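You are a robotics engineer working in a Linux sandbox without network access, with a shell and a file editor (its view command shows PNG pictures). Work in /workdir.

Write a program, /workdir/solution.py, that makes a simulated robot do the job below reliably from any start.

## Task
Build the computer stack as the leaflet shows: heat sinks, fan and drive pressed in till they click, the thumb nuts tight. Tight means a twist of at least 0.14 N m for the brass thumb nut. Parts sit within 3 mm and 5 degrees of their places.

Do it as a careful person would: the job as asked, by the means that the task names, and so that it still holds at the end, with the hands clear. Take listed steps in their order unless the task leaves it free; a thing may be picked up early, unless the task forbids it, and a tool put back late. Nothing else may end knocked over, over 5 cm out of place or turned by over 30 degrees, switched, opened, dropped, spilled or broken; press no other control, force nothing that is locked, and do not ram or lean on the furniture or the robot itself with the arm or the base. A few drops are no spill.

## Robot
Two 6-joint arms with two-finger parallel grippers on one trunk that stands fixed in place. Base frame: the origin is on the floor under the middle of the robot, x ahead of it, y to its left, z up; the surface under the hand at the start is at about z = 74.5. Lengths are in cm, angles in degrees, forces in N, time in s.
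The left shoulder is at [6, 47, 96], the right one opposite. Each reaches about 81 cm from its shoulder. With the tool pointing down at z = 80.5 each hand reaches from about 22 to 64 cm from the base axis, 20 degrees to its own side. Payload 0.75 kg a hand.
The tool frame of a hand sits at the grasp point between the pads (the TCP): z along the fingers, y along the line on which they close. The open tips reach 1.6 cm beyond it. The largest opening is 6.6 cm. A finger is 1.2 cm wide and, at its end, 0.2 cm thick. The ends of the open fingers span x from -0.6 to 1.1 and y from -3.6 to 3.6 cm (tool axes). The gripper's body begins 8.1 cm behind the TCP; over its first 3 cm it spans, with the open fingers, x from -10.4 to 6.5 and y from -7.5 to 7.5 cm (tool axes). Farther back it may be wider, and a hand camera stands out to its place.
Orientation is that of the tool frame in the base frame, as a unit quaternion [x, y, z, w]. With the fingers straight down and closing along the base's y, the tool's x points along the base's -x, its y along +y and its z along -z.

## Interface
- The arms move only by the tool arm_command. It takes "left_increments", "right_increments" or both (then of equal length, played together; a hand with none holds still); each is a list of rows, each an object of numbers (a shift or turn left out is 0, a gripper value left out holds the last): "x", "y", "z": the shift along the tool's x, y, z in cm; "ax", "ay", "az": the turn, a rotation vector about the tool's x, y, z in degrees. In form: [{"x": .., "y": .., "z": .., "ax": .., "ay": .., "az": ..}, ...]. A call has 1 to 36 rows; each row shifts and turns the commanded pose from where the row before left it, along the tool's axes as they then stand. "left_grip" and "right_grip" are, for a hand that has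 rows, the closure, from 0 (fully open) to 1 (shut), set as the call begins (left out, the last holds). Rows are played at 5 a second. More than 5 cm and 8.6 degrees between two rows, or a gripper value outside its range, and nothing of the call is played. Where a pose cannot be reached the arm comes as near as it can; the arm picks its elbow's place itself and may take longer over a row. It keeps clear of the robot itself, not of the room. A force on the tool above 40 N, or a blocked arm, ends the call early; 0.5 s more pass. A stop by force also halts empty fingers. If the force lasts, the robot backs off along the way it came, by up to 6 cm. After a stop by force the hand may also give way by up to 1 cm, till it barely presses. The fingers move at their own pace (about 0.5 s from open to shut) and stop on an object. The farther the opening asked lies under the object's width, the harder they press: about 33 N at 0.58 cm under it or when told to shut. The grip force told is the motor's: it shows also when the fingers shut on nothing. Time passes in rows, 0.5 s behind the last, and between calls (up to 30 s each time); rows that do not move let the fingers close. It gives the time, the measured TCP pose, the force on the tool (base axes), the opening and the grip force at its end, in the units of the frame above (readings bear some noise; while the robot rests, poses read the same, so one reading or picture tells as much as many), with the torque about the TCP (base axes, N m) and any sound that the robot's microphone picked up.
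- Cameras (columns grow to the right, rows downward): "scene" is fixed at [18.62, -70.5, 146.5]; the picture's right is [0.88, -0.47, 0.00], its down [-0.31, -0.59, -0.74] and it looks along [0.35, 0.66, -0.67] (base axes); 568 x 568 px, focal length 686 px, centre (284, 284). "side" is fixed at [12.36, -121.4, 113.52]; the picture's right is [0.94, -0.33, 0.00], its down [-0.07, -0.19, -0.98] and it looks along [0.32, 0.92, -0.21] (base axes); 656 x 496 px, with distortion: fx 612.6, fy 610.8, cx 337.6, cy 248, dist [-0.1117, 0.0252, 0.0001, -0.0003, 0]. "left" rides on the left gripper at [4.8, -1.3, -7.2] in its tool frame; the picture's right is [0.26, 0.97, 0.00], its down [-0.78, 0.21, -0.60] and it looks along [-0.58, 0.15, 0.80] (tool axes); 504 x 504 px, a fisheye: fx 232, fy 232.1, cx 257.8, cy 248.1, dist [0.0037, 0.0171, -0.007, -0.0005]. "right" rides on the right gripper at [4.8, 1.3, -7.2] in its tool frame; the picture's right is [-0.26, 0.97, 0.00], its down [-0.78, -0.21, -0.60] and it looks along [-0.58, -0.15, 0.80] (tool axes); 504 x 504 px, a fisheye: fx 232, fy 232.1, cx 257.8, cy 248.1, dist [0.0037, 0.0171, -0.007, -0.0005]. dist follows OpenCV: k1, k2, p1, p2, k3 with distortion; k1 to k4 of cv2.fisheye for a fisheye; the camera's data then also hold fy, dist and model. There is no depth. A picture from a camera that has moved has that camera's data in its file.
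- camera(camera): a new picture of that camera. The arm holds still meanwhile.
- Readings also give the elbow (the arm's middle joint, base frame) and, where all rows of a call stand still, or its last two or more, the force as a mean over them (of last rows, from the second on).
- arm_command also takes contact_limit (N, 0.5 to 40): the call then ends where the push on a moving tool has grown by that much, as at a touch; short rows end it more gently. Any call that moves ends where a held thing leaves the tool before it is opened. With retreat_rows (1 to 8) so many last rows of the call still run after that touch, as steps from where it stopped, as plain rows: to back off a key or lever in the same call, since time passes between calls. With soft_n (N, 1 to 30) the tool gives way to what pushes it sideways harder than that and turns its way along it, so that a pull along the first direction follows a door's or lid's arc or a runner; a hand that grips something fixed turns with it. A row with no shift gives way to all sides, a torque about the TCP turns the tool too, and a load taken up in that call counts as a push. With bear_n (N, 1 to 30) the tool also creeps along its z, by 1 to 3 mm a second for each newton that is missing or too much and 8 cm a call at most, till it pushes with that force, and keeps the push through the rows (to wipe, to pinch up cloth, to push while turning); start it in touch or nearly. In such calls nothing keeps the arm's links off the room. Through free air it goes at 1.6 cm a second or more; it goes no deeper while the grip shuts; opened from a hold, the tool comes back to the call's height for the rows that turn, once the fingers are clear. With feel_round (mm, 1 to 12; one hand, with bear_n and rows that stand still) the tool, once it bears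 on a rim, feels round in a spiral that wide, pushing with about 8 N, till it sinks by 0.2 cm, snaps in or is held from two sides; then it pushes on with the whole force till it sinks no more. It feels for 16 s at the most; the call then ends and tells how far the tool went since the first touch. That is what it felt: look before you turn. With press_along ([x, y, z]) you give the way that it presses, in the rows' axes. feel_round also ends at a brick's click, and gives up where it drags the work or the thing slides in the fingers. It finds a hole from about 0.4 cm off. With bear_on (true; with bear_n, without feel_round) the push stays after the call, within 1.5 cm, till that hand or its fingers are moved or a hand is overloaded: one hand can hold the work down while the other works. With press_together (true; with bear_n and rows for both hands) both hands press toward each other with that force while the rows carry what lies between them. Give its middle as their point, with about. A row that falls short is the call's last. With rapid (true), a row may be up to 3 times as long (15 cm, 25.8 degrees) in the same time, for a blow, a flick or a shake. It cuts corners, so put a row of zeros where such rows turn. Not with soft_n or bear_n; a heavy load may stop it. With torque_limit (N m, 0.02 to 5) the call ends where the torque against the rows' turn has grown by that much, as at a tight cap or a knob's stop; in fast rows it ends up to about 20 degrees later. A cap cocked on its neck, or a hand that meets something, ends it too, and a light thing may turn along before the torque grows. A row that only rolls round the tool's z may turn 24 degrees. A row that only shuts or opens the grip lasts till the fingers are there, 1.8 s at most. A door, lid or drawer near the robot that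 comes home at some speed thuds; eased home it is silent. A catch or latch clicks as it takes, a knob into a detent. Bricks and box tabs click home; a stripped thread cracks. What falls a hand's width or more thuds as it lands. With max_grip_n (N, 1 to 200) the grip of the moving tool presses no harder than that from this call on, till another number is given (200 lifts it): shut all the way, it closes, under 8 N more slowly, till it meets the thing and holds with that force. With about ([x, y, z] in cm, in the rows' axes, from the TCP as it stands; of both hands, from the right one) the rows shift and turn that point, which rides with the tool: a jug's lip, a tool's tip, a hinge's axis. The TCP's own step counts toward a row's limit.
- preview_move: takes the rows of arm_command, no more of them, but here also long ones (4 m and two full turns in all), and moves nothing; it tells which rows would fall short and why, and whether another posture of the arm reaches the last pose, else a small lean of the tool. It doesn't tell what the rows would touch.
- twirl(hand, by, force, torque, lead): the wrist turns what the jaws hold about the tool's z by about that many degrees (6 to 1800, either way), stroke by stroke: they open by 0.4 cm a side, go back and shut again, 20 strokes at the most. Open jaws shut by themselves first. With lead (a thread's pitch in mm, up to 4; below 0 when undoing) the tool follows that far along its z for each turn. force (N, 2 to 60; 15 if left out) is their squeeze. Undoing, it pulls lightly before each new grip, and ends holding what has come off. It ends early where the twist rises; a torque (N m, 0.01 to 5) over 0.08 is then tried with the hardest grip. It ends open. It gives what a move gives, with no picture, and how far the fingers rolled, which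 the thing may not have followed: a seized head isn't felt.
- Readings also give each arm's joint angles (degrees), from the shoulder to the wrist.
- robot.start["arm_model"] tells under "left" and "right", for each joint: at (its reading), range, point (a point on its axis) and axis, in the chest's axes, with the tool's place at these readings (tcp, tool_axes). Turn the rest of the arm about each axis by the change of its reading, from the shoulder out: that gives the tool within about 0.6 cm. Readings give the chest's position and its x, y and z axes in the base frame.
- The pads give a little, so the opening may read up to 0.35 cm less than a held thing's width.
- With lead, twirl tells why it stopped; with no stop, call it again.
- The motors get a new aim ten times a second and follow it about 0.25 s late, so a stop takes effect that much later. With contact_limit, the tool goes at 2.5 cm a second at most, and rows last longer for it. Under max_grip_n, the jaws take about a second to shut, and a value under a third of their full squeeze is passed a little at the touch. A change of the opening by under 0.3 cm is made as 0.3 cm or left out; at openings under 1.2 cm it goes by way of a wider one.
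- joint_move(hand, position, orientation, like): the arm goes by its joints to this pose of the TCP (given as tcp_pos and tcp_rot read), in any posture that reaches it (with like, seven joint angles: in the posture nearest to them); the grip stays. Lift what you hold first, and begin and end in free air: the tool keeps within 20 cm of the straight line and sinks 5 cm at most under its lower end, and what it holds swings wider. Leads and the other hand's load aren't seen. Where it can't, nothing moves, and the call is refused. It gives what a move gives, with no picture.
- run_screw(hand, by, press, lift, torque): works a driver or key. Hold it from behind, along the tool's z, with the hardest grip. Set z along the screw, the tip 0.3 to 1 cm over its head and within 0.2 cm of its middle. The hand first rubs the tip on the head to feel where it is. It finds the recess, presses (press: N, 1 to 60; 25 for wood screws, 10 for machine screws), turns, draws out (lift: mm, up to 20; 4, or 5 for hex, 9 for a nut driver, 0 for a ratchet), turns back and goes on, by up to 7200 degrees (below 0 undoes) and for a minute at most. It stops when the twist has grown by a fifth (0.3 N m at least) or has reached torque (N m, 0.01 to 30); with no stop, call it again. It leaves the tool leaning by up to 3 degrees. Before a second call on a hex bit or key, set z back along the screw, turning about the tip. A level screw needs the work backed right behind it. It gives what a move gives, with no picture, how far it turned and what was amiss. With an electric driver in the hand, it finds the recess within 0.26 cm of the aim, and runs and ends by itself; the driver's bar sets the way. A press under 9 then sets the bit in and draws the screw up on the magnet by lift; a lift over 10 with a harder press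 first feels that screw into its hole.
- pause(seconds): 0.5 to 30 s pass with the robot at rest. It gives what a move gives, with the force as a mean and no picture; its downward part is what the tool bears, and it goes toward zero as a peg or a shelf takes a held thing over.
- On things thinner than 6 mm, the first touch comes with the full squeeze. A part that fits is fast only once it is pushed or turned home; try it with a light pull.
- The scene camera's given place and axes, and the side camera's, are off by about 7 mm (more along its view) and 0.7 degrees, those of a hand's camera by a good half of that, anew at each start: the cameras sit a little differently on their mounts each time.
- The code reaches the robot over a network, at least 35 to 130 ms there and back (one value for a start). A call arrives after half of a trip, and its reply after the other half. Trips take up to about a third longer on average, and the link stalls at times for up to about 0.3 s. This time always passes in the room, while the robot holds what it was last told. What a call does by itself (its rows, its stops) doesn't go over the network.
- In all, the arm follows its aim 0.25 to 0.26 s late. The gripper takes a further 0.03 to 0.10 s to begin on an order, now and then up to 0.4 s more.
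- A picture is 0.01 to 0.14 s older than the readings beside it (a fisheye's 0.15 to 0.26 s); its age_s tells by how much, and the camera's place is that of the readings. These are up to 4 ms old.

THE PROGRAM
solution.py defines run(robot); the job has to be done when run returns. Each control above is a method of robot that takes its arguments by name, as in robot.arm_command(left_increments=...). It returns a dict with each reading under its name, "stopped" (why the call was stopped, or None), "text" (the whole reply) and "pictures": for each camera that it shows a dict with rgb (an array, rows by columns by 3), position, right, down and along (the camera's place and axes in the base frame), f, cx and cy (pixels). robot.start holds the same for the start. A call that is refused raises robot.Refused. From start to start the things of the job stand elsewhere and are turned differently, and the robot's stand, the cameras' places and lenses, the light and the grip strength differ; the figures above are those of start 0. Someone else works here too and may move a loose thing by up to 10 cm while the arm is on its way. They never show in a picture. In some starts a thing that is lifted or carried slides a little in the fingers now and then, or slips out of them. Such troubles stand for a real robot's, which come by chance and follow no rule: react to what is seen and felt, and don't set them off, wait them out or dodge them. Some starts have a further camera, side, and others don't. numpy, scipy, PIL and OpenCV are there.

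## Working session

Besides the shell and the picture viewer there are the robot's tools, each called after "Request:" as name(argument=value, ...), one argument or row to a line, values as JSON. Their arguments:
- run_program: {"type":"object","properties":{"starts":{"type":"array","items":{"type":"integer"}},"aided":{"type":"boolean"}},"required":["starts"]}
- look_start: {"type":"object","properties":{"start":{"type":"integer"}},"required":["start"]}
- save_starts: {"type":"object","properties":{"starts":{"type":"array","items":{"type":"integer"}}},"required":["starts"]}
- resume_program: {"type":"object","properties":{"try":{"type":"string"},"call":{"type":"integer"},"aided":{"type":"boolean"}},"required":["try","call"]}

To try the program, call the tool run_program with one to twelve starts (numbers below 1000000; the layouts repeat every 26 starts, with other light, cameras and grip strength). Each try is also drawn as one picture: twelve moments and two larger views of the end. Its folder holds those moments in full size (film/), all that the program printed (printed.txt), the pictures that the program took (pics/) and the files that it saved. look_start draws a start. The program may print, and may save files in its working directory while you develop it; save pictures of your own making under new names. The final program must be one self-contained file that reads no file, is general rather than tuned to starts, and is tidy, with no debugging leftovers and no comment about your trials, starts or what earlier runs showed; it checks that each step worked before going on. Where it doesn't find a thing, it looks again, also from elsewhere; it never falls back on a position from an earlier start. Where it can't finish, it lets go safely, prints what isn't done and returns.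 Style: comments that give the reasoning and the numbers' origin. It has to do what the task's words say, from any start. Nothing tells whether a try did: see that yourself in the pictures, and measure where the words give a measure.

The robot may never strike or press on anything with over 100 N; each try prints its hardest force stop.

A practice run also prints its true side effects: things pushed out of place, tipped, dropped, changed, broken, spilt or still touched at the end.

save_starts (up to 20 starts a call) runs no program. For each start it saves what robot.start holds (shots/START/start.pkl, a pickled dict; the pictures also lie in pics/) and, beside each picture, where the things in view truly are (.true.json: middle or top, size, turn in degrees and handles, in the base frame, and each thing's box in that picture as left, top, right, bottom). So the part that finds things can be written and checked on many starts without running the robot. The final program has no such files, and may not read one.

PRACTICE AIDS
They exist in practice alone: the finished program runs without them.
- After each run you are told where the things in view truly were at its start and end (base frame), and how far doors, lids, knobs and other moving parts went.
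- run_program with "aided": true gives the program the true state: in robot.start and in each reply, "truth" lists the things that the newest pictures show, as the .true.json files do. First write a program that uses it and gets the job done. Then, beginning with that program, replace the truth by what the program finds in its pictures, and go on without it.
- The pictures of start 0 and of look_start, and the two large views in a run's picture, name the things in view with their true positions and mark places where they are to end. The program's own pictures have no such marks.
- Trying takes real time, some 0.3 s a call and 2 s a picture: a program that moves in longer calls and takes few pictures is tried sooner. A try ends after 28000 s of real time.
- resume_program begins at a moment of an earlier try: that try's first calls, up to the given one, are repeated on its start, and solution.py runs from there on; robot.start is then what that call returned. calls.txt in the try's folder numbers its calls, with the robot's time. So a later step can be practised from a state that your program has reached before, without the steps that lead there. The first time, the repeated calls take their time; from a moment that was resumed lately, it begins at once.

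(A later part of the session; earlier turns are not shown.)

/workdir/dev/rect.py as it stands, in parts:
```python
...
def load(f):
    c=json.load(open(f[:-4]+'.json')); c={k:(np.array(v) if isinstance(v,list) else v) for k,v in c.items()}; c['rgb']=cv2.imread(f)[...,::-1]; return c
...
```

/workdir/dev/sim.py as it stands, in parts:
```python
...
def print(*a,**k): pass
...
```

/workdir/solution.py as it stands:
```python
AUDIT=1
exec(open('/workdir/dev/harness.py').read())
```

```bash
cd /workdir && cat src/h_plan.py; cat dev/harness.py
```

```text
# ---------------------------------------------------------------------------
# Planning: grasps, free places and ways that touch nothing
# ---------------------------------------------------------------------------

# The left arm builds, because the boards wait on its side. With the fingers straight down
# it can work, and hover over the posts, up to this distance from its shoulder.
UPRIGHT_REACH = 57.0

# How high above a part's underside the fingers' ends take it. They stay above the sockets'
# rims (0.5 and 0.4 cm) and reach 0.5 cm below the long boards.
GRIP_HEIGHT = {MAIN: 0.95, ADDON: -0.5, PANEL: -0.45, FAN: 0.62, DRIVE: 0.62, LARGE_SINK: 0.85,
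               SMALL_SINK: 0.75, LONG_SPACER: 1.9, SHORT_SPACER: 1.2, NUT: 0.5}
PLAY = 1.2   # how much wider than a thing the fingers open round it
OVER_POSTS = POST_TOP + 1.3   # the height at which a part's underside passes over the frame
NOWHERE = np.zeros(GRID.shape[:2], bool)


def hand_points(opening):
    """Points on the fingers and on the gripper's body, in the tool's axes."""
    depth, along, across = np.meshgrid([0, 0.3, 0.6, 1, 1.5, 2, 2.6, 3.3, 4, 4.8, 5.6, 6.5],
                                       np.linspace(0, 1, 8), np.linspace(0, 1, 4))
    finger = np.stack([-0.12 - 0.365 * depth + along * (0.97 + 0.565 * depth),
                       opening / 2 + 0.1 * depth + across * (0.24 + 0.33 * depth),
                       TIP - depth], -1).reshape(-1, 3)
    body = np.stack(np.meshgrid(np.linspace(-10.4, 6.5, 12), np.linspace(-7.5, 7.5, 11),
                                [-8.1, -12, -16]), -1).reshape(-1, 3)
    outside = (body[:, 2] > -9) | (np.abs(body[:, 0] + 1.95) > 8)
    return np.vstack([finger, finger * (1, -1, 1), body[outside]])


def load_points(load):
    """Points on a held thing, in the tool's axes."""
    if load is None:
        return np.zeros((0, 3))
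    shares = np.stack(np.meshgrid(*[np.linspace(-0.5, 0.5, 9)] * 2, [0, 1]), -1).reshape(-1, 3)
    return apply(load.pose, shares * load.kind.size)


def footprint(thing):
    return raise_heights(np.zeros(NOWHERE.shape, np.float32), thing.model, thing.pose) > 0


def distances(mask):
    """For each cell, the distance to the nearest one of a mask."""
    return cv2.distanceTransform((~mask).astype(np.uint8), cv2.DIST_L2, 5) * CELL


class Obstacles:
    """The height of everything on the table, widened by a near, a fair and a good margin."""

    MARGINS, COSTS = (0.25, 0.5, 1.25), (40, 4, 1.5)

    def __init__(self, scene, but=(), also=()):
        self.heights = scene.floor.heights.copy()
        for thing in but:
            if not thing.on_table:
                # What a thing rests on, the rack or the peg plate, isn't in the way of its grasp.
                self.heights[(distances(footprint(thing)) < 2.5) & (self.heights < 2)] = 0
        for thing in [*scene.map.things, *also]:
            if thing not in but:
                raise_heights(self.heights, thing.model, thing.pose)
        self.layers = np.dstack([cv2.dilate(self.heights, disc(margin / CELL))
                                 for margin in self.MARGINS])

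    def cost(self, tool, points):
        points = apply(tool, points)
        depths = (at_cells(self.layers, points) + TABLE - points[:, 2:]).max(0)
        return np.clip(depths / 0.3 + 0.3, 0, 1) @ self.COSTS

    def safe_height(self, tool, points):
        """The TCP's height at which the points pass 1 cm over everything."""
        points = apply(tool, points)
        return tool[2, 3] + 1.0 + (at_cells(self.layers, points)[:, 2] + TABLE - points[:, 2]).max()

    def spots(self, kind, builder, keep_out):
        """Free places for a part, 1.5 cm apart, with a cost for crowded and for far ones."""
        room = np.minimum(distances(self.heights > 0), distances(keep_out) + 1.5)
        room = room[::6, ::6].ravel() - length(kind.size[:2]) / 2
        spots = GRID[::6, ::6].reshape(-1, 2)
        reach = np.linalg.norm(spots - builder.shoulder[:2], axis=1)
        costs = 1.5 * np.maximum(3.5 - room, 0) + np.where(reach < UPRIGHT_REACH - 1, 0, reach / 3)
        usable = (room > (0.6 if kind in BOARDS else 1.2)) & (reach > 28) & (reach < 66)
        return spots[usable], costs[usable]


class Option:
    """A pose for an arm's tool, the width between its fingers there, and its cost."""

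    def __init__(self, arm, tool, width, cost):
        self.arm, self.tool, self.width, self.cost = arm, tool, width, cost

    @property
    def opening(self):
        return min(self.width + PLAY, FULL_OPENING)


def best_option(options, obstacles, limit=30, sequel=None):
    """The cheapest option, with the costs of its clearance, posture and sequel; or None.

    Those three costs together must stay under the limit.
    """
    best = None
    for option in sorted(options, key=lambda option: option.cost):
        allowed = min(limit, best.cost - option.cost) if best else limit
        if allowed <= 0:
            break
        if option.arm.reaches(option.tool):
            more = obstacles.cost(option.tool, hand_points(option.opening))
            if more < allowed:
                more += option.arm.strain(option.tool)
            if more < allowed and sequel:
                more += sequel(option)
            if more < allowed:
                option.cost += more
                best = option
    return best


def pinch(stance, yaw, lean=0.0, side=0.0):
    """The tool's pose with the middle between the fingers' ends at a stance's origin."""
    rotation = tool_rotation(yaw, lean, side)
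    # A leaning pad meets an upright side a little behind its end.
    return stance @ pose(rotation, -rotation @ (PAD_X, 0, TIP) + (
        about_z(yaw) @ (0.3 * np.sin(lean * DEG), 0, 0)))


def board_grasps(thing, builder):
    stance = thing.pose @ shift(z=GRIP_HEIGHT[thing.kind])
    if thing.kind is MAIN:
        # The board lies too flat for its edges, so it is taken by its middle port.
        for yaw, lean, side in product((0, 180), range(-32, 33, 8), range(-20, 21, 5)):
            tool = pinch(stance @ shift(-0.85, -2.1), yaw, lean, side)
            yield Option(builder, tool, 1.6, (abs(lean) + 3 * abs(side)) / 8
                         + angle_between(tool[:3, 2], -UP) / 20)
    else:
        for yaw, lean, side in product((0, 180), range(-16, 17, 4), (0, -2.5, 2.5, -5, 5)):
            yield Option(builder, pinch(stance, yaw, lean, side), thing.kind.size[1],
                         (abs(lean) + 3 * abs(side)) / 4)


def part_grasps(thing, arms, spots, spot_costs):
    """Upright grasps of the building arm are the cheapest; all others go by way of a spot."""
    kind = thing.kind
    if thing.lying:
        # Taken with the camera's side up and set down with it low, a tube comes to stand.
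        stance = pose(about_z(heading(thing.pose[:3, 2])), thing.middle - 0.15 * UP)
        for arm, yaw, lean in product(arms, (0, 180), (-35, -30, 55, 60)):
            yield Option(arm, pinch(stance, yaw, lean), kind.size[0], 8 + (lean > 0) + lean / 100)
        return
    for arm, lean in product(arms, (0, -10, *range(8, 51, 6))):
        # The part is set down with the lean with which it was taken, which adds to the reach.
        near = np.linalg.norm(spots - arm.shoulder[:2], axis=1) < (
            ARM_LENGTH - 2 + HAND_LENGTH * np.sin(abs(lean) * DEG))
        detour = 6 + abs(lean) / 10 + spot_costs[near].min(initial=40)
        height = max(GRIP_HEIGHT[kind], 0.25 + 0.5 * np.sin(abs(lean) * DEG))
        for yaw in range(0, 360, 15):
            askew = abs(wrap(yaw, 90)) if kind.period else 0
            width = np.abs(about_z(yaw)[:2, 1]) @ kind.size[:2] if kind.period else kind.size[0]
            tool = pinch(thing.pose @ shift(z=height), yaw, lean)
            if arm is arms[0] and lean == askew == 0:
                # The wrist is to spin a nut, so that is taken near the wrist's axis.
                yield Option(arm, tool @ shift((PAD_X - 0.08) * (kind is NUT)), width, 0)
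            elif askew < (20 if kind is DRIVE else 40):
                yield Option(arm, tool, width, detour + askew / 4)


def favour(options, near):
    """Adds a cost for turning away from the pose near, if one is given."""
    for option in options:
        if near is not None:
            # The trace of the turn between them is 1 + 2 cos of its angle.
            option.cost += 8 * ((near[:3, :3] * option.tool[:3, :3]).sum() < 2.9)
        yield option


def best_grasp(scene, thing, keep_out=NOWHERE, but=(), also=(), near=None, place=None):
    """The best way to take a thing, or None. Other things may be thought away, or added.

    If it is to go to a place in the frame, a grasp must also let the hand get there.
    """
    def seating(grasp):
        load = Load(thing, inverse(grasp.tool) @ thing.pose, grasp.width)
        if grasp.arm is not arms[0] or not load.sits_well:
            return 0
        seat = best_seat(grasp.arm, load, frames[0], place, obstacles)
        return min(seat.cost / 10, 5) if seat else np.inf

    arms, obstacles = scene.map.arms, Obstacles(scene, (thing, *but), also)
    frames = scene.all_of(FRAME) if place and thing.kind.period else []
    if thing.kind in BOARDS:
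        options = board_grasps(thing, arms[0])
    else:
        options = part_grasps(thing, arms, *obstacles.spots(thing.kind, arms[0], keep_out))
    return best_option(favour(options, near), obstacles, sequel=frames and seating)


def best_resting_place(scene, arm, keep_out=NOWHERE):
    """The best way to set the held thing upright on free table, or None."""
    load, obstacles, arm_at = arm.load, Obstacles(scene), arm.tool[:2, 3]
    turned = [pose(about_z(yaw)) @ inverse(load.pose) for yaw in range(0, 360, 30)]
    spots = zip(*obstacles.spots(load.kind, scene.map.arms[0], keep_out))
    return best_option((Option(arm, shift(*spot, TABLE) @ tool, arm.opening,
                               cost + length(spot - arm_at) / 15)
                        for spot, cost in spots for tool in turned), obstacles)


def best_seat(arm, load, frame, place, obstacles):
    """The best pose of the tool that puts its load at a place in the frame, or None."""
    options = []
    for yaw in range(0, 360, load.kind.period or 15):
        tool = frame.pose @ pose(about_z(yaw), place) @ inverse(load.pose)
        # The camera should hang over the frame's middle, from where it sees most of it.
        aside = angle_between(tool[:3, 0] * (1, 1, 0), (frame.middle - tool[:3, 3]) * (1, 1, 0))
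        option = Option(arm, tool, load.width - 0.3, aside / 60 * (load.kind not in BOARDS))
        option.seat = pose(about_z(yaw), place)
        if arm.reaches(shift(z=OVER_POSTS - place[2]) @ tool):
            options.append(option)
    return best_option(options, obstacles, 200)


def presses(arm, frame, top):
    """The tool's poses with the shut fingers' ends on a point of the frame."""
    for yaw in range(0, 360, 15):
        option = Option(arm, pinch(frame.pose @ shift(*top), yaw), -PLAY, 0)
        option.cost = angle_between(option.tool[:3, 0], arm.tool[:3, 0]) / 60
        yield option


def out_of_reach(where, builder):
    """How far the farthest post of a frame at this pose lies beyond the upright reach."""
    posts = apply(where, [(x, y, 0) for x, y in POSTS])
    return np.linalg.norm(posts[:, :2] - builder.shoulder[:2], axis=1).max() - UPRIGHT_REACH


def finished_stack(where):
    """The room that the stack will take at this pose, with 0.5 cm to spare."""
    stack = Thing(FRAME, Model(), where, True)
    stack.model.block(0, 0, 0, PLATE_TOP, 8.0, 4.7)
    stack.model.block(0, 0, 0, PANEL_LEVEL + 1.5, 7.1, 3.6)
    return stack


def lane(grasp):
    """The table over which the hand, in this grasp, is lower than the finished stack."""
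    points = apply(grasp.tool, hand_points(grasp.opening))
    low = points[points[:, 2] < TABLE + PANEL_LEVEL + 2]
    return fill_hull(np.zeros(NOWHERE.shape, np.uint8), cells(low)) > 0


def pulled(where, post, way):
    """The frame's pose after a post has been pulled some way.

    Friction acts some 7 cm from the frame's middle, so it swings in behind the post.
    """
    for step in np.tile(way / 5, (5, 1)):
        lever = where[:3, :3] @ (*post, 0)
        spin = turn(np.cross(lever, step) / (7.0 ** 2 + lever @ lever))
        where = pose(spin @ where[:3, :3], where[:3, 3] + lever + step - spin @ lever)
    return where


def in_lanes(where, gaps):
    """Whether the stack would stand in a lane. gaps holds the cells' distances from them."""
    outline = [(x, y, 0) for x in np.linspace(-7.1, 7.1, 9) for y in (-3.6, 0, 3.6)]
    return at_cells(gaps, apply(where, outline)).min() < 1.5


class Pull:
    """A straight pull on one post, until the frame is within reach and out of the lanes."""

    PLATE = np.array([(-7.5, -4.2, 0), (7.5, -4.2, 0), (7.5, 4.2, 0), (-7.5, 4.2, 0)])

    def __init__(self, frame, post, grasp, direction, gaps):
        self.grasp, self.end, self.way = grasp, frame.pose, np.zeros(3)
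        self.swept, self.parts, self.cost = np.zeros(NOWHERE.shape, np.uint8), [], np.inf
        for gone in range(1, 27):
            self.end, self.way = pulled(self.end, post, direction), direction * gone
            # The farther it goes, the less sure its turn is.
            margin = np.sign(self.PLATE) * min(0.25 * gone, 1.2)
            fill_hull(self.swept, cells(apply(self.end, self.PLATE + margin)))
            if out_of_reach(self.end, grasp.arm) < -0.8 and not in_lanes(self.end, gaps):
                self.cost = grasp.cost + gone / 2
                break
        self.swept = self.swept > 0


def plan_pull(scene, frame, gaps):
    """The best pull, with the parts that lie in its way; or None."""
    builder, pulls = scene.map.arms[0], []
    others = [(thing, footprint(thing)) for thing in scene.map.things if thing is not frame]
    fixed = (scene.floor.heights > 0) & ~grown(footprint(frame), 0.5 / CELL)
    for post in POSTS:
        rest = Thing(FRAME, Model(), frame.pose)
        rest.model.solids = frame.model.solids[(frame.model.solids[:, :2] != post).any(1)
                                               | (frame.model.solids[:, 3] < POST_TOP - 0.5)]
        obstacles = Obstacles(scene, [frame], [rest])
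        # The post is taken as low as the parts on it allow, so that the frame doesn't tip.
        level = at_cells(obstacles.heights, apply(frame.pose, (*post, 0))) + 1.0
        stance = frame.pose @ shift(*post, level)
        grasp = best_option([Option(builder, pinch(stance, yaw, lean), 0.55, lean / 8)
                             for yaw in range(0, 360, 15) for lean in range(0, 36, 5)], obstacles)
        inward = heading(builder.shoulder - frame.middle)
        for swerve in range(-100, 101, 10) if grasp and level < POST_TOP - 0.3 else ():
            pull = Pull(frame, post, grasp, about_z(inward + swerve)[:, 0], gaps)
            pull.parts = [thing for thing, cover in others if (cover & pull.swept).any()]
            pull.cost += 10 * np.count_nonzero(fixed & pull.swept) * CELL ** 2 + sum(
                {MAIN: 15, ADDON: 500, PANEL: 500}.get(thing.kind, 6) for thing in pull.parts)
            pulls.append(pull)
    return min((pull for pull in pulls if pull.cost < np.inf), key=lambda pull: pull.cost,
               default=None)
# development harness: solution.py execs this; src is snapshotted at the start of each try
exec(open('/workdir/dev/core.py').read())
sys.path.insert(0,'/workdir/dev'); from rec import Rec
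import traceback,resource
os.makedirs('fits',exist_ok=True)
_log=open('notes.txt','w'); _S=dict(n=0,t=0,pic=-1,truth=None,job=None)
def _f(x):
    if isinstance(x,Fit): return 'sup %.2f exp %.0f sur %.0f'%(x.support,x.expected,x.surprise)
    if isinstance(x,float) or isinstance(x,np.floating): return '%.2f'%x
    if isinstance(x,list) and x and isinstance(x[0],Fit): return '(%.2f %.2f)'%(x[0].support,x[1].support)
    if isinstance(x,np.ndarray) and x.shape==(6,): return str(x[:3])+str((x[3:]/DEG).round(1))
    return str(x)
def NOTE(tag,*a):
    if tag=='call':
        r=a[1]; _S['t']=r['time']; extra=[l for l in r['text'].split('\n') if not l.startswith(('left','right','chest','time','truth'))]
        if not(extra or r['stopped']): return
        a=(a[0],r['stopped'],' | '.join(extra)[:400])
    rec=_S['rec']; n=len(rec.log)-1
    if tag=='joints':
        pickle.dump((n,)+a,_jl); _jl.flush(); return
    if tag=='audit':
        if a[1]==len(STEPS) and globals().get('AUDIT'): audit(a[0])
        return
    if tag=='step':
        _states[n]=snapshot(a[0]); pickle.dump(_states,open('states.pkl','wb')); a=a[1:]
    if tag in('load','check') or (tag=='track' and (not a[2] or (a[0]=='frame' and a[1].pose[2,3]<24))):
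        try: cv2.imwrite(f'fits/{n:04d}_{tag}_{a[0].replace(" ","")}.jpg',label(draw([a[1]],300,gain=1.3),f'{n} {tag} {a[0][:7]} {a[1].support:.2f}'))
        except Exception as e: pass
    if tag=='check': a=a+(a[1].twist,)
    line=f"{n} t{_S['t']:.0f} {tag} "+' '.join(_f(x) for x in a)
    _log.write(line+'\n'); _log.flush()
_states={}; _jl=open('joints.pkl','wb')
def audit(job):
    arm=job.builder
    def curve(n,d):
        out=[]; j0=arm.reading('joint angles')[-1]
        for k in range(n):
            arm.command=arm.command@pose(about_z(d)); arm._play([{'az':d},{'x':0.},{'x':0.}])
            out.append((j0-arm.reading('joint angles')[-1],arm.reading('wrist_torque')[2]))
            if abs(out[-1][1])>.4: break
        return ' '.join('%.1f:%.2f'%o for o in out)
    for i in range(15,19):
        frame=job.find(FRAME); nut=apply(frame.pose,STEPS[i][1])
        wound=arm.posture(pose(DOWN,nut+(0.55+TIP)*UP)); wound[5]=ROLL_RANGE*DEG; tool=arm.forward(wound)[0]
        job.travel(arm,at_height(tool,CLEAR),2.9); job.go(arm,shift(z=1.0)@tool,step=1.,learn=.6)
        nut=job.centre_on(nut,.3); NOTE('AUD free',curve(3,1.5)); arm.grip(0)
        NOTE('AUD fwd' if i%2 else 'AUD back',curve(14,1.5 if i%2 else -1.0),arm.opening)
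        job.release(arm,2.9,CLEAR-arm.tool[2,3]); job.scene.map.loosen(frame,NUDGE); arm.grip(6.6); job.check_seat(i)
def snapshot(job):
    sc=job.scene
    return pickle.dumps(dict(arms=[{k:getattr(a,k) for k in('offsets','mount','command','bias','tint')} for a in job.arms],
        things=[(t.kind.name,t.pose,t.on_table,t.misses,t.setbacks) for t in sc.map.things],cov=sc.map.covariance,floor=sc.floor.__dict__,
        built=sc.built,hints={k.name:v for k,v in job.hints.items()},active=job.active and job.active.hand,rounds=job.rounds))
def restore(rec,state=True):
    job=Job(rec); job.link.readings=rec.now
    if not state: return job
    S=pickle.load(open(f'/workdir/runs/{RESUME[0]}/states.pkl','rb')); st=pickle.loads(S[max(k for k in S if k<=RESUME[1]+1)]); sc=job.scene
    for a,d in zip(job.arms,st['arms']): a.__dict__.update(d)
    K={k.name:k for k in KINDS}
    for n,p,o,m,b in st['things']:
        t=Thing(K[n],sc.models[K[n]],p,o); t.misses,t.setbacks=m,b; sc.map.things.append(t)
    sc.map.covariance=st['cov']; sc.floor=Floor.__new__(Floor); sc.floor.__dict__.update(st['floor'])
    sc.set_built(st['built']); job.hints={K[k]:v for k,v in st['hints'].items()}
    job.active={a.hand:a for a in job.arms}.get(st['active']); job.rounds=st['rounds']
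    return job
_run=run
def run(robot):
    rec=_S['rec']=Rec(robot)
    if 'RESUME' in globals():
        old=pickle.load(open(f'/workdir/runs/{RESUME[0]}/log.pkl','rb'))[0][2]
        for p in old['pictures'].values(): p['rgb']=cv2.imdecode(p['rgb'],1)[...,::-1]
        rec.now=robot.start; rec.start=old; rec.log=[('start',{},old)]+[('skip',{},{})]*RESUME[1]
    t0=time.time(); c0=time.process_time()
    try: (globals().get('experiment') or _run)(rec)
    except Exception: traceback.print_exc(file=sys.stdout)
    print('calls',len(rec.log),'sim %.0f real %.0f cpu %.0f mem %d'%(_S['t'],time.time()-t0,time.process_time()-c0,resource.getrusage(0).ru_maxrss//1024))
    rec.save()
```

```bash
cd /workdir && grep -a AUD runs/021*/notes.txt | cut -c1-330 | head -70
```

```text
runs/021_start30/notes.txt:1059 t1910 AUD free 1.4:0.06 3.2:-0.04 4.5:0.05
runs/021_start30/notes.txt:1074 t1927 AUD fwd 0.7:0.14 1.8:0.17 3.7:0.17 5.0:0.18 7.3:0.01 8.3:0.05 9.9:0.09 11.5:0.08 12.9:0.07 14.5:0.05 15.7:0.18 17.1:0.12 18.2:0.20 19.8:0.21 1.76
runs/021_start30/notes.txt:1089 t1947 AUD free 1.2:0.01 2.4:0.04 4.2:0.04
runs/021_start30/notes.txt:1104 t1965 AUD back -0.8:-0.01 -1.6:-0.03 -2.5:-0.07 -3.4:-0.13 -4.3:-0.11 -5.3:-0.04 -6.1:-0.15 -6.8:-0.17 -8.0:-0.14 -8.9:-0.13 -10.0:-0.15 -10.6:-0.16 -12.0:-0.11 -12.9:-0.23 1.76
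runs/021_start30/notes.txt:1118 t1982 AUD free 0.8:0.06 2.7:0.01 4.3:-0.04
runs/021_start30/notes.txt:1133 t2000 AUD fwd 0.2:0.19 1.4:0.21 3.3:0.18 5.2:0.13 6.3:0.20 7.8:0.21 9.2:0.17 10.9:0.20 13.0:0.09 14.2:0.11 16.0:0.00 17.5:0.07 18.3:0.13 20.0:0.09 1.76
runs/021_start30/notes.txt:1147 t2017 AUD free 0.9:0.02 2.6:0.04 4.0:0.01
runs/021_start30/notes.txt:1162 t2034 AUD back -0.1:-0.02 -1.0:-0.07 -2.0:-0.11 -2.9:-0.17 -3.9:-0.11 -5.2:-0.11 -5.8:-0.13 -6.9:-0.17 -7.7:-0.16 -8.7:-0.11 -9.6:-0.17 -10.6:-0.14 -11.5:-0.20 -12.6:-0.23 1.76
runs/021_start38/notes.txt:916 t1648 AUD free 0.8:0.07 2.6:0.03 3.8:0.04
runs/021_start38/notes.txt:931 t1666 AUD fwd 0.3:0.20 1.5:0.24 3.1:0.24 4.6:0.23 6.2:0.19 7.8:0.22 9.4:0.21 10.7:0.19 12.5:0.18 13.9:0.18 15.6:0.15 17.2:0.10 18.9:0.13 20.3:0.16 1.75
runs/021_start38/notes.txt:945 t1684 AUD free 1.2:0.09 2.4:0.09 4.1:0.02
runs/021_start38/notes.txt:960 t1702 AUD back -0.1:-0.06 -0.7:-0.12 -1.4:-0.21 -2.6:-0.13 -3.5:-0.21 -4.9:-0.12 -5.6:-0.20 -7.0:-0.09 -8.1:-0.07 -8.4:-0.12 -9.8:-0.06 -11.2:-0.06 -11.6:-0.15 -12.9:-0.06 1.75
runs/021_start38/notes.txt:977 t1722 AUD free 1.5:0.04 2.9:0.01 4.4:-0.01
runs/021_start38/notes.txt:992 t1740 AUD fwd 0.3:0.21 1.6:0.23 3.1:0.24 4.5:0.24 6.1:0.27 7.7:0.22 8.9:0.20 10.7:0.17 12.4:0.19 13.8:0.17 15.3:0.16 17.1:0.14 18.9:0.14 20.1:0.11 1.75
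runs/021_start38/notes.txt:1006 t1758 AUD free 1.3:0.05 2.9:0.00 4.2:0.05
runs/021_start38/notes.txt:1021 t1776 AUD back -0.1:-0.07 -1.0:-0.04 -1.6:-0.13 -2.5:-0.17 -4.0:-0.10 -4.7:-0.21 -5.5:-0.22 -6.3:-0.19 -7.5:-0.19 -8.4:-0.17 -9.6:-0.06 -10.7:-0.13 -11.6:-0.13 -13.1:-0.11 1.75
runs/021_start40/notes.txt:1052 t1905 AUD free 1.3:0.04 2.7:0.09 4.1:0.06
runs/021_start40/notes.txt:1067 t1922 AUD fwd 0.4:0.19 1.2:0.28 3.0:0.33 4.3:0.26 6.0:0.31 7.6:0.23 9.4:0.18 10.6:0.24 12.6:0.16 14.4:0.16 16.1:0.09 17.1:0.15 18.7:0.11 20.5:0.09 1.77
runs/021_start40/notes.txt:1081 t1939 AUD free 1.5:0.02 3.0:0.01 4.6:-0.01
runs/021_start40/notes.txt:1096 t1956 AUD back -0.3:-0.09 -1.2:-0.08 -2.2:-0.15 -3.0:-0.11 -4.3:-0.09 -5.1:-0.12 -6.1:-0.14 -7.1:-0.13 -8.1:-0.13 -8.8:-0.17 -9.8:-0.12 -11.0:-0.10 -12.1:-0.11 -12.9:-0.13 1.75
runs/021_start40/notes.txt:1110 t1972 AUD free 1.0:0.05 2.6:0.12 4.3:0.07
runs/021_start40/notes.txt:1125 t1989 AUD fwd 0.7:0.06 1.9:0.18 3.1:0.18 5.0:0.16 6.9:0.06 7.9:0.16 9.4:0.11 11.4:0.03 12.4:0.09 14.0:0.04 15.1:0.16 17.0:0.18 17.8:0.20 19.8:0.20 1.75
runs/021_start40/notes.txt:1139 t2006 AUD free 1.4:0.02 2.9:0.03 4.4:0.01
runs/021_start40/notes.txt:1154 t2023 AUD back -0.1:-0.11 -1.2:-0.13 -1.9:-0.14 -3.0:-0.14 -4.1:-0.15 -5.2:-0.15 -6.5:-0.11 -7.3:-0.12 -8.5:-0.11 -9.3:-0.10 -10.3:-0.08 -11.2:-0.11 -12.3:-0.13 -13.1:-0.14 1.75
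runs/021_start41/notes.txt:928 t1612 AUD free 1.3:-0.01 2.4:0.06 4.3:-0.01
runs/021_start41/notes.txt:943 t1629 AUD fwd 0.9:0.04 2.2:0.19 3.7:0.13 4.6:0.23 6.2:0.17 7.4:0.25 9.0:0.19 10.1:0.32 11.8:0.28 13.3:0.21 15.1:0.22 16.4:0.30 18.0:0.13 19.8:0.13 1.78
runs/021_start41/notes.txt:960 t1649 AUD free 1.2:-0.02 2.9:-0.02 4.4:-0.03
runs/021_start41/notes.txt:975 t1668 AUD back -0.6:-0.04 -1.4:-0.13 -2.4:-0.02 -3.1:-0.14 -4.1:-0.09 -5.4:-0.08 -5.9:-0.15 -7.1:-0.12 -8.0:-0.17 -9.2:-0.14 -10.5:-0.13 -11.1:-0.15 -12.2:-0.12 -13.4:-0.12 1.75
runs/021_start41/notes.txt:989 t1684 AUD free 1.3:-0.05 2.9:0.00 4.1:0.05
runs/021_start41/notes.txt:1004 t1702 AUD fwd 1.0:0.06 2.7:0.10 4.4:0.03 5.7:0.14 7.1:0.04 8.1:0.16 9.7:0.18 10.8:0.24 12.5:0.20 13.5:0.28 15.1:0.31 16.8:0.33 18.0:0.31 20.1:0.21 1.76
runs/021_start41/notes.txt:1018 t1720 AUD free 1.2:0.11 3.0:-0.01 4.3:0.05
runs/021_start41/notes.txt:1033 t1738 AUD back -0.1:-0.04 -1.0:-0.12 -2.0:-0.08 -3.3:-0.09 -4.4:-0.05 -5.5:-0.07 -6.6:-0.05 -7.3:-0.02 -8.5:-0.04 -9.7:-0.03 -10.4:-0.08 -11.5:-0.05 -12.4:-0.10 -13.3:-0.08 1.75
runs/021_start42/notes.txt:1037 t1826 AUD free 0.9:0.08 2.6:0.07 3.9:0.06
runs/021_start42/notes.txt:1052 t1844 AUD fwd 0.4:0.18 2.1:0.14 3.8:0.15 5.6:0.13 6.9:0.13 8.8:0.10 10.1:0.10 11.3:0.11 12.7:0.19 14.0:0.18 15.5:0.20 16.8:0.24 18.3:0.23 19.7:0.26 1.76
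runs/021_start42/notes.txt:1066 t1860 AUD free 1.6:-0.04 2.9:0.02 4.2:0.00
runs/021_start42/notes.txt:1081 t1878 AUD back -0.1:-0.12 -0.7:-0.15 -1.8:-0.19 -2.7:-0.18 -3.8:-0.13 -4.6:-0.16 -5.2:-0.20 -6.5:-0.19 -7.4:-0.18 -8.2:-0.18 -9.5:-0.20 -10.4:-0.18 -11.2:-0.26 -12.7:-0.15 1.76
runs/021_start42/notes.txt:1095 t1894 AUD free 0.8:0.01 2.1:0.00 3.5:0.00
runs/021_start42/notes.txt:1110 t1911 AUD fwd 0.6:0.18 1.7:0.20 3.3:0.23 4.5:0.23 6.4:0.15 8.1:0.16 9.4:0.19 10.7:0.22 12.9:0.13 13.7:0.16 16.0:0.09 17.0:0.15 18.8:0.16 20.3:0.14 1.76
runs/021_start42/notes.txt:1124 t1928 AUD free 1.4:0.06 2.8:0.03 4.2:0.04
runs/021_start42/notes.txt:1139 t1945 AUD back -0.2:-0.06 -0.7:-0.11 -1.8:-0.10 -2.7:-0.19 -3.7:-0.17 -4.6:-0.16 -5.3:-0.17 -6.8:-0.20 -7.4:-0.22 -8.6:-0.19 -9.6:-0.18 -10.6:-0.16 -11.4:-0.15 -12.8:-0.15 1.74
```

```bash
cd /workdir && ls runs/021_start38 | head -20; sed -n '/ step 18/,$p' runs/021_start38/notes.txt | grep -av ' move ' | cut -c1-200 | head -120
```

```text
calls.txt
film
film.png
fits
joints.pkl
log.pkl
notes.txt
pics
printed.txt
solution.py
states.pkl
816 t1446 step 18
819 t1460 track thumb nut sup 0.74 exp 40 sur 1 True
819 t1460 grasp right thumb nut [ 37.42 -23.8   75.09] 6.00 0.02
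823 t1465 closed 1.78 1.90 [ 0.04  0.01 -0.02][0.  0.1 0.1] True
825 t1466 load thumb nut sup 0.78 exp 22 sur 0 [-0.01 -0.03  0.04][-0.1  0.2 -0. ] [ 0.06 -0.02  1.95]
827 t1470 load thumb nut sup 0.79 exp 22 sur 0 [-0.02 -0.01  0.02][-0.   0.2 -0. ] [ 0.05 -0.03  1.98]
827 t1470 rest right thumb nut [32.5 -2.  74.5] 0.01
836 t1489 track frame sup 0.42 exp 376 sur 2 True
836 t1489 track thumb nut sup 0.59 exp 40 sur 0 True
836 t1489 grasp left thumb nut [32.41 -2.11 75.1 ] 0.00 0.00
840 t1496 closed 1.78 1.90 [-0.14  0.04 -0.04][-0.   0.   0.1] True
842 t1498 load thumb nut sup 0.64 exp 21 sur 1 [-0.09  0.02  0.  ][ 0.1  0.4 -0. ] [0.2  0.01 2.14]
842 t1498 seat thumb nut 0.33
844 t1503 track frame sup 0.75 exp 286 sur 10 True
844 t1503 load thumb nut sup 0.59 exp 22 sur 1 [-0.06  0.06  0.22][ 0.7 -1.9  0. ] [0.08 0.05 2.36]
847 t1515 track frame sup 0.49 exp 433 sur 2 True
847 t1515 load thumb nut sup 0.60 exp 22 sur 0 [ 0.   -0.    0.01][ 0. -0.  0.] [0.08 0.04 2.37]
849 t1519 settle 1 0.03 [ 0.03 -0.02  0.03]
850 t1521 gap thumb nut 0.16 0.50
851 t1525 gap roll [35.44  5.39 83.68] -159.30 0.07 1.75
856 t1529 track frame sup 0.55 exp 548 sur 1 True
856 t1529 check thumb nut sup 0.65 exp 40 sur 1 [ 0.06 -0.04  0.11][-0.3  0.2  0. ]
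862 t1549 check nut sup 0.71 exp 40 sur 2 [-0.01  0.1  -0.11][-0.  0. -0.]
866 t1554 centred [35.54  5.33 81.45] [0.01 0.03 2.08]
867 t1560 gap roll [35.54  5.22 83.65] -159.40 -0.03 1.78
870 t1565 check nut sup 0.72 exp 40 sur 1 [-0.07 -0.12 -0.01][ 0. -0.  0.]
872 t1568 centred [35.47  5.21 81.4 ] [0.12 0.01 2.26]
873 t1574 gap roll [35.23  5.22 83.58] -159.40 0.01 1.75
876 t1579 check nut sup 0.71 exp 40 sur 0 [-0.11 -0.02 -0.04][-0. -0. -0.]
877 t1580 centred [35.36  5.2  81.31] [ 0.05 -0.06  2.2 ]
878 t1585 gap roll [35.18  5.21 83.44] -160.10 0.02 1.78
881 t1590 check nut sup 0.70 exp 40 sur 0 [-0.12  0.03 -0.02][-0. -0. -0.]
881 t1590 centred [35.24  5.23 81.25] [-0.03 -0.02  2.2 ]
882 t1595 gap roll [35.27  5.18 83.37] -158.90 0.05 1.78
885 t1601 check nut sup 0.70 exp 40 sur 1 [-0.04 -0.01 -0.09][-0. -0. -0.]
886 t1602 centred [35.2   5.22 81.12] [-0.03  0.    2.17]
887 t1608 gap roll [34.98  5.29 83.19] -159.70 0.00 1.75
890 t1613 check nut sup 0.67 exp 40 sur 1 [-0.19  0.12 -0.02][-0.  -0.1 -0. ]
893 t1616 centred [35.01  5.33 81.05] [ 0.03 -0.04  2.18]
894 t1620 call arm_command stopped in row 11 (left hand): the torque grew by the amount asked; the commanded pose is now the measured one stopped in row 11 (left hand): the torque grew by the amount a
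894 t1620 gap roll [35.16  5.47 83.21] 26.30 -0.17 1.78
897 t1623 check nut sup 0.68 exp 40 sur 3 [-0.15  0.32 -0.04][-0. -0.  0.]
899 t1626 centred [34.85  5.66 81.01] [ 0.37 -0.08  2.12]
900 t1628 call arm_command stopped in row 6 (left hand): the torque grew by the amount asked; the commanded pose is now the measured one stopped in row 6 (left hand): the torque grew by the amount ask
900 t1628 gap tighten False [34.79  5.99 83.15] 156.80 -0.06 1.75
906 t1633 track frame sup 0.50 exp 513 sur 4 True
906 t1633 check thumb nut sup 0.66 exp 40 sur 1 [-0.02  0.01 -0.13][0.1 0.1 0. ]
906 t1633 step 19
911 t1642 check nut sup 0.64 exp 40 sur 3 [-0.01 -0.01 -0.17][-0.  0. -0.]
913 t1645 centred [44.08 13.31 81.14] [ 0.28 -0.02  2.34]
916 t1648 AUD free 0.8:0.07 2.6:0.03 3.8:0.04
931 t1666 AUD fwd 0.3:0.20 1.5:0.24 3.1:0.24 4.6:0.23 6.2:0.19 7.8:0.22 9.4:0.21 10.7:0.19 12.5:0.18 13.9:0.18 15.6:0.15 17.2:0.10 18.9:0.13 20.3:0.16 1.75
936 t1671 track frame sup 0.70 exp 439 sur 2 True
936 t1671 check thumb nut sup 0.55 exp 40 sur 1 [-0.01 -0.02 -0.16][-0.1  0.3  0. ]
941 t1679 check nut sup 0.58 exp 40 sur 2 [ 0.01  0.01 -0.13][-0. -0. -0.]
942 t1680 centred [33.54  9.76 81.15] [ 0.27 -0.03  2.18]
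945 t1684 AUD free 1.2:0.09 2.4:0.09 4.1:0.02
960 t1702 AUD back -0.1:-0.06 -0.7:-0.12 -1.4:-0.21 -2.6:-0.13 -3.5:-0.21 -4.9:-0.12 -5.6:-0.20 -7.0:-0.09 -8.1:-0.07 -8.4:-0.12 -9.8:-0.06 -11.2:-0.06 -11.6:-0.15 -12.9:-0.06 1.75
965 t1706 track frame sup 0.64 exp 379 sur 2 True
965 t1706 check thumb nut sup 0.77 exp 29 sur 2 [-0.02 -0.02 -0.2 ][ 0.  -0.1  0. ]
970 t1714 check nut sup 0.44 exp 40 sur 0 [ 0.08  0.   -0.06][ 0. -0. -0.]
974 t1718 centred [45.55  9.07 81.29] [ 0.24 -0.05  2.34]
977 t1722 AUD free 1.5:0.04 2.9:0.01 4.4:-0.01
992 t1740 AUD fwd 0.3:0.21 1.6:0.23 3.1:0.24 4.5:0.24 6.1:0.27 7.7:0.22 8.9:0.20 10.7:0.17 12.4:0.19 13.8:0.17 15.3:0.16 17.1:0.14 18.9:0.14 20.1:0.11 1.75
997 t1744 track frame sup 0.56 exp 584 sur 3 True
997 t1744 check thumb nut sup 0.64 exp 34 sur 2 [-0.01 -0.04 -0.19][ 0.  -0.2  0. ]
1002 t1753 check nut sup 0.56 exp 40 sur 1 [-0.   -0.   -0.09][-0.  0. -0.]
1003 t1755 centred [34.9   5.55 81.23] [ 0.28 -0.04  2.08]
1006 t1758 AUD free 1.3:0.05 2.9:0.00 4.2:0.05
1021 t1776 AUD back -0.1:-0.07 -1.0:-0.04 -1.6:-0.13 -2.5:-0.17 -4.0:-0.10 -4.7:-0.21 -5.5:-0.22 -6.3:-0.19 -7.5:-0.19 -8.4:-0.17 -9.6:-0.06 -10.7:-0.13 -11.6:-0.13 -13.1:-0.11 1.75
1026 t1781 track frame sup 0.51 exp 550 sur 2 True
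1026 t1781 check thumb nut sup 0.71 exp 32 sur 2 [-0.01 -0.01 -0.2 ][-0.1 -0.1  0. ]
```

```bash
cd /workdir && cat dev/rec.py; python - <<'E'
import pickle
L=pickle.load(open('runs/021_start38/log.pkl','rb'))
print(len(L))
for n,(name,a,r) in enumerate(L):
    if n>850 and r.get('truth'):
        t=[x for x in r['truth'] if 'nut' in x['name']]
        if t and name=='camera': print(n,name,t)
E
```

```text
# recording proxy for development runs
import pickle,cv2,numpy as np
def packed(r):
    r=dict(r); r['pictures']={k:dict(p,rgb=p['rgb'] if p['rgb'].ndim<3 else cv2.imencode('.jpg',np.ascontiguousarray(p['rgb'][...,::-1]),[1,96,cv2.IMWRITE_JPEG_SAMPLING_FACTOR,cv2.IMWRITE_JPEG_SAMPLING_FACTOR_444])[1]) for k,p in r.get('pictures',{}).items()}
    return r
class Rec:
    def __init__(s,robot):
        s._r=robot; s.start=robot.start; s.Refused=robot.Refused; s.log=[('start',{},robot.start)]; s.f=open('log.pks','wb'); s.n=0
    def __getattr__(s,name):
        f=getattr(s._r,name)
        def g(**kw):
            r=f(**kw); s.log.append((name,kw,r)); s.save(); return r
        return g
    def save(s):
        for k in range(s.n,len(s.log)):
            e=s.log[k]; pickle.dump((e[0],e[1],packed(e[2])),s.f); s.log[k]=None
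        s.n=len(s.log); s.f.flush()
1030
```

```bash
cd /workdir && python - <<'E'
import pickle
L=pickle.load(open('runs/021_start38/log.pkl','rb'))
for n,(name,a,r) in enumerate(L):
    if n in (856,862,870,897,911,936,941): print(n,name,[(x['name'],x.get('middle'),x.get('turn')) for x in r.get('truth',[])]); 
print(L[856][2]['truth'][0])
print(L[900][2]['text'])
print(L[894][2]['text'])
E
cat runs/021_start38/printed.txt; tail -5 runs/021_start38/calls.txt
```

```text
856 camera [('stack frame', None, None), ('main board', None, None), ('add-on board', None, None), ('vented top panel', None, None), ('long spacer', None, None), ('short spacer', None, None), ('long spacer', None, None), ('short spacer', None, None), ('long spacer', None, None), ('short spacer', None, None), ('long spacer', None, None), ('short spacer', None, None), ('large heat sink', None, None), ('small heat sink', None, None), ('small fan', None, None), ('finned drive', None, None)]
862 camera [('stack frame', None, None), ('main board', None, None), ('add-on board', None, None), ('vented top panel', None, None), ('long spacer', None, None), ('short spacer', None, None), ('long spacer', None, None), ('short spacer', None, None), ('long spacer', None, None), ('short spacer', None, None), ('long spacer', None, None), ('short spacer', None, None), ('large heat sink', None, None), ('small heat sink', None, None), ('small fan', None, None), ('finned drive', None, None)]
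870 camera [('stack frame', None, None), ('main board', None, None), ('add-on board', None, None), ('vented top panel', None, None), ('long spacer', None, None), ('short spacer', None, None), ('long spacer', None, None), ('short spacer', None, None), ('long spacer', None, None), ('short spacer', None, None), ('long spacer', None, None), ('short spacer', None, None), ('large heat sink', None, None), ('small heat sink', None, None), ('small fan', None, None), ('finned drive', None, None)]
897 camera [('stack frame', None, None), ('main board', None, None), ('add-on board', None, None), ('vented top panel', None, None), ('long spacer', None, None), ('short spacer', None, None), ('long spacer', None, None), ('short spacer', None, None), ('long spacer', None, None), ('short spacer', None, None), ('long spacer', None, None), ('short spacer', None, None), ('large heat sink', None, None), ('small heat sink', None, None), ('small fan', None, None), ('finned drive', None, None)]
911 camera [('stack frame', None, None), ('main board', None, None), ('add-on board', None, None), ('vented top panel', None, None), ('long spacer', None, None), ('short spacer', None, None), ('long spacer', None, None), ('short spacer', None, None), ('long spacer', None, None), ('short spacer', None, None), ('long spacer', None, None), ('short spacer', None, None), ('large heat sink', None, None), ('small heat sink', None, None), ('small fan', None, None), ('finned drive', None, None)]
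936 camera [('stack frame', None, None), ('main board', None, None), ('add-on board', None, None), ('vented top panel', None, None), ('long spacer', None, None), ('short spacer', None, None), ('long spacer', None, None), ('short spacer', None, None), ('long spacer', None, None), ('short spacer', None, None), ('long spacer', None, None), ('short spacer', None, None), ('large heat sink', None, None), ('small heat sink', None, None), ('small fan', None, None), ('finned drive', None, None)]
941 camera [('stack frame', None, None), ('main board', None, None), ('add-on board', None, None), ('vented top panel', None, None), ('long spacer', None, None), ('short spacer', None, None), ('long spacer', None, None), ('short spacer', None, None), ('long spacer', None, None), ('short spacer', None, None), ('long spacer', None, None), ('short spacer', None, None), ('large heat sink', None, None), ('small heat sink', None, None), ('small fan', None, None), ('finned drive', None, None)]
{'name': 'stack frame', 'centre': [39.7, 9.0, 78.2], 'size': [15.0, 8.4, 7.4], 'yaw': -158.0, 'tilt': 0, 'foot_top_z': [74.5, 81.9]}
time: 1627.9
left_tcp_pos: [34.46, 5.49, 83.04]
left_tcp_rot: [0.775, -0.631, -0.002, 0.004]
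left_force: [-1.8, 2.2, -0.1]
left_wrist_torque: [-0.12, -0.3, -0.06]
left_grip_width: 1.75
left_grasp_force: 32.2
left_joint angles: [55.4, 38.3, 0.0, 77.1, 0.6, 64.7, 156.8]
left_elbow: [19.2, 27.91, 115.9]
right_tcp_pos: [24.04, -39.36, 100.41]
right_tcp_rot: [0.017, 0.999, -0.04, 0.009]
right_force: [0.3, 0.6, 0.7]
right_wrist_torque: [0.02, -0.06, 0.04]
right_grip_width: 2.97
right_grasp_force: 0.1
right_joint angles: [27.5, -29.6, 0.0, 128.6, -4.5, 82.4, 30.1]
right_elbow: [-2.6, -51.5, 124.99]
left joints allow a turn about the tool's z of: [330.0, -10.0]
chest position: [0.01, 0.02, 96.0]
chest axes: [[1.0, 0.0, 0.0], [0.0, 1.0, 0.0], [0.0, 0.0, 1.0]]
stopped in row 6 (left hand): the torque grew by the amount asked; the commanded pose is now the measured one
time: 1619.6
left_tcp_pos: [34.82, 4.96, 83.09]
left_tcp_rot: [0.249, 0.968, -0.003, -0.001]
left_force: [5.2, -6.1, 0.3]
left_wrist_torque: [0.24, 0.21, -0.17]
left_grip_width: 1.78
left_grasp_force: 32.6
left_joint angles: [55.4, 39.3, 0.0, 75.1, 0.4, 65.5, 26.3]
left_elbow: [19.39, 27.61, 115.51]
right_tcp_pos: [24.04, -39.36, 100.41]
right_tcp_rot: [0.017, 0.999, -0.04, 0.009]
right_force: [-0.3, -0.8, 0.3]
right_wrist_torque: [0.0, -0.02, -0.01]
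right_grip_width: 2.97
right_grasp_force: 0.0
right_joint angles: [27.5, -29.6, 0.0, 128.6, -4.5, 82.4, 30.1]
right_elbow: [-2.6, -51.5, 124.99]
left joints allow a turn about the tool's z of: [200.0, -140.0]
chest position: [0.01, 0.02, 96.0]
chest axes: [[1.0, 0.0, 0.0], [0.0, 1.0, 0.0], [0.0, 0.0, 1.0]]
stopped in row 11 (left hand): the torque grew by the amount asked; the commanded pose is now the measured one
small heat sink: the small heat sink didn't click
small heat sink: the small heat sink didn't click
calls 1030 sim 1795 real 1699 cpu 203 mem 257
1025 1780.6 s arm_command
1026 1780.7 s camera
1027 1791.9 s arm_command
1028 1793.5 s arm_command
1029 1794.6 s arm_command
```

```bash
cd /workdir && python - <<'E'
import pickle,glob
for f in sorted(glob.glob('runs/021*/log.pkl')):
    L=pickle.load(open(f,'rb')); out=[]
    for n,(name,a,r) in enumerate(L):
        if name=='camera':
            for x in r.get('truth',[]):
                if 'nut' in x['name']: out.append((n,a,x))
    print(f,len(out),out[-2:])
E
```

```text
runs/021_start30/log.pkl 0 []
runs/021_start38/log.pkl 0 []
runs/021_start39/log.pkl 0 []
runs/021_start40/log.pkl 0 []
runs/021_start41/log.pkl 0 []
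runs/021_start42/log.pkl 0 []
runs/021_start44/log.pkl 0 []
runs/021_start45/log.pkl 0 []
runs/021_start46/log.pkl 0 []
runs/021_start47/log.pkl 0 []
runs/021_start49/log.pkl 0 []
```

```bash
cd /workdir && cat dev/pv.py | head -30; python dev/pv.py 021_start38 3 480 60 844:250,290 862:250,290 897:250,290 911:250,290 941:250,290 842:250,290
```

```text
# pv.py run cols size halfbox n[:x,y]...  -> crops of logged pictures (by call number)
import sys,pickle,cv2,numpy as np
sys.path.insert(0,'/workdir'); from mont import mont
log=pickle.load(open(f'/workdir/runs/{sys.argv[1]}/log.pkl','rb')); cols,size,half=map(int,sys.argv[2:5]); ims=[]
for a in sys.argv[5:]:
    n,*c=a.split(':'); p=list(log[int(n)][2]['pictures'].values())[0]['rgb']
    im=cv2.imdecode(p,1) if p.ndim<3 else p[...,::-1]
    x,y=map(int,c[0].split(',')) if c else (252,252); s=size/2/half
    im=cv2.warpAffine(np.ascontiguousarray(im),np.array([[s,0,-(x-half)*s],[0,s,-(y-half)*s]]),(size,size),flags=cv2.INTER_CUBIC)
    cv2.putText(im,n,(3,14),0,.5,(0,255,255),1); ims.append(im)
cv2.imwrite('/workdir/v/a.png',mont(ims,cols))
```

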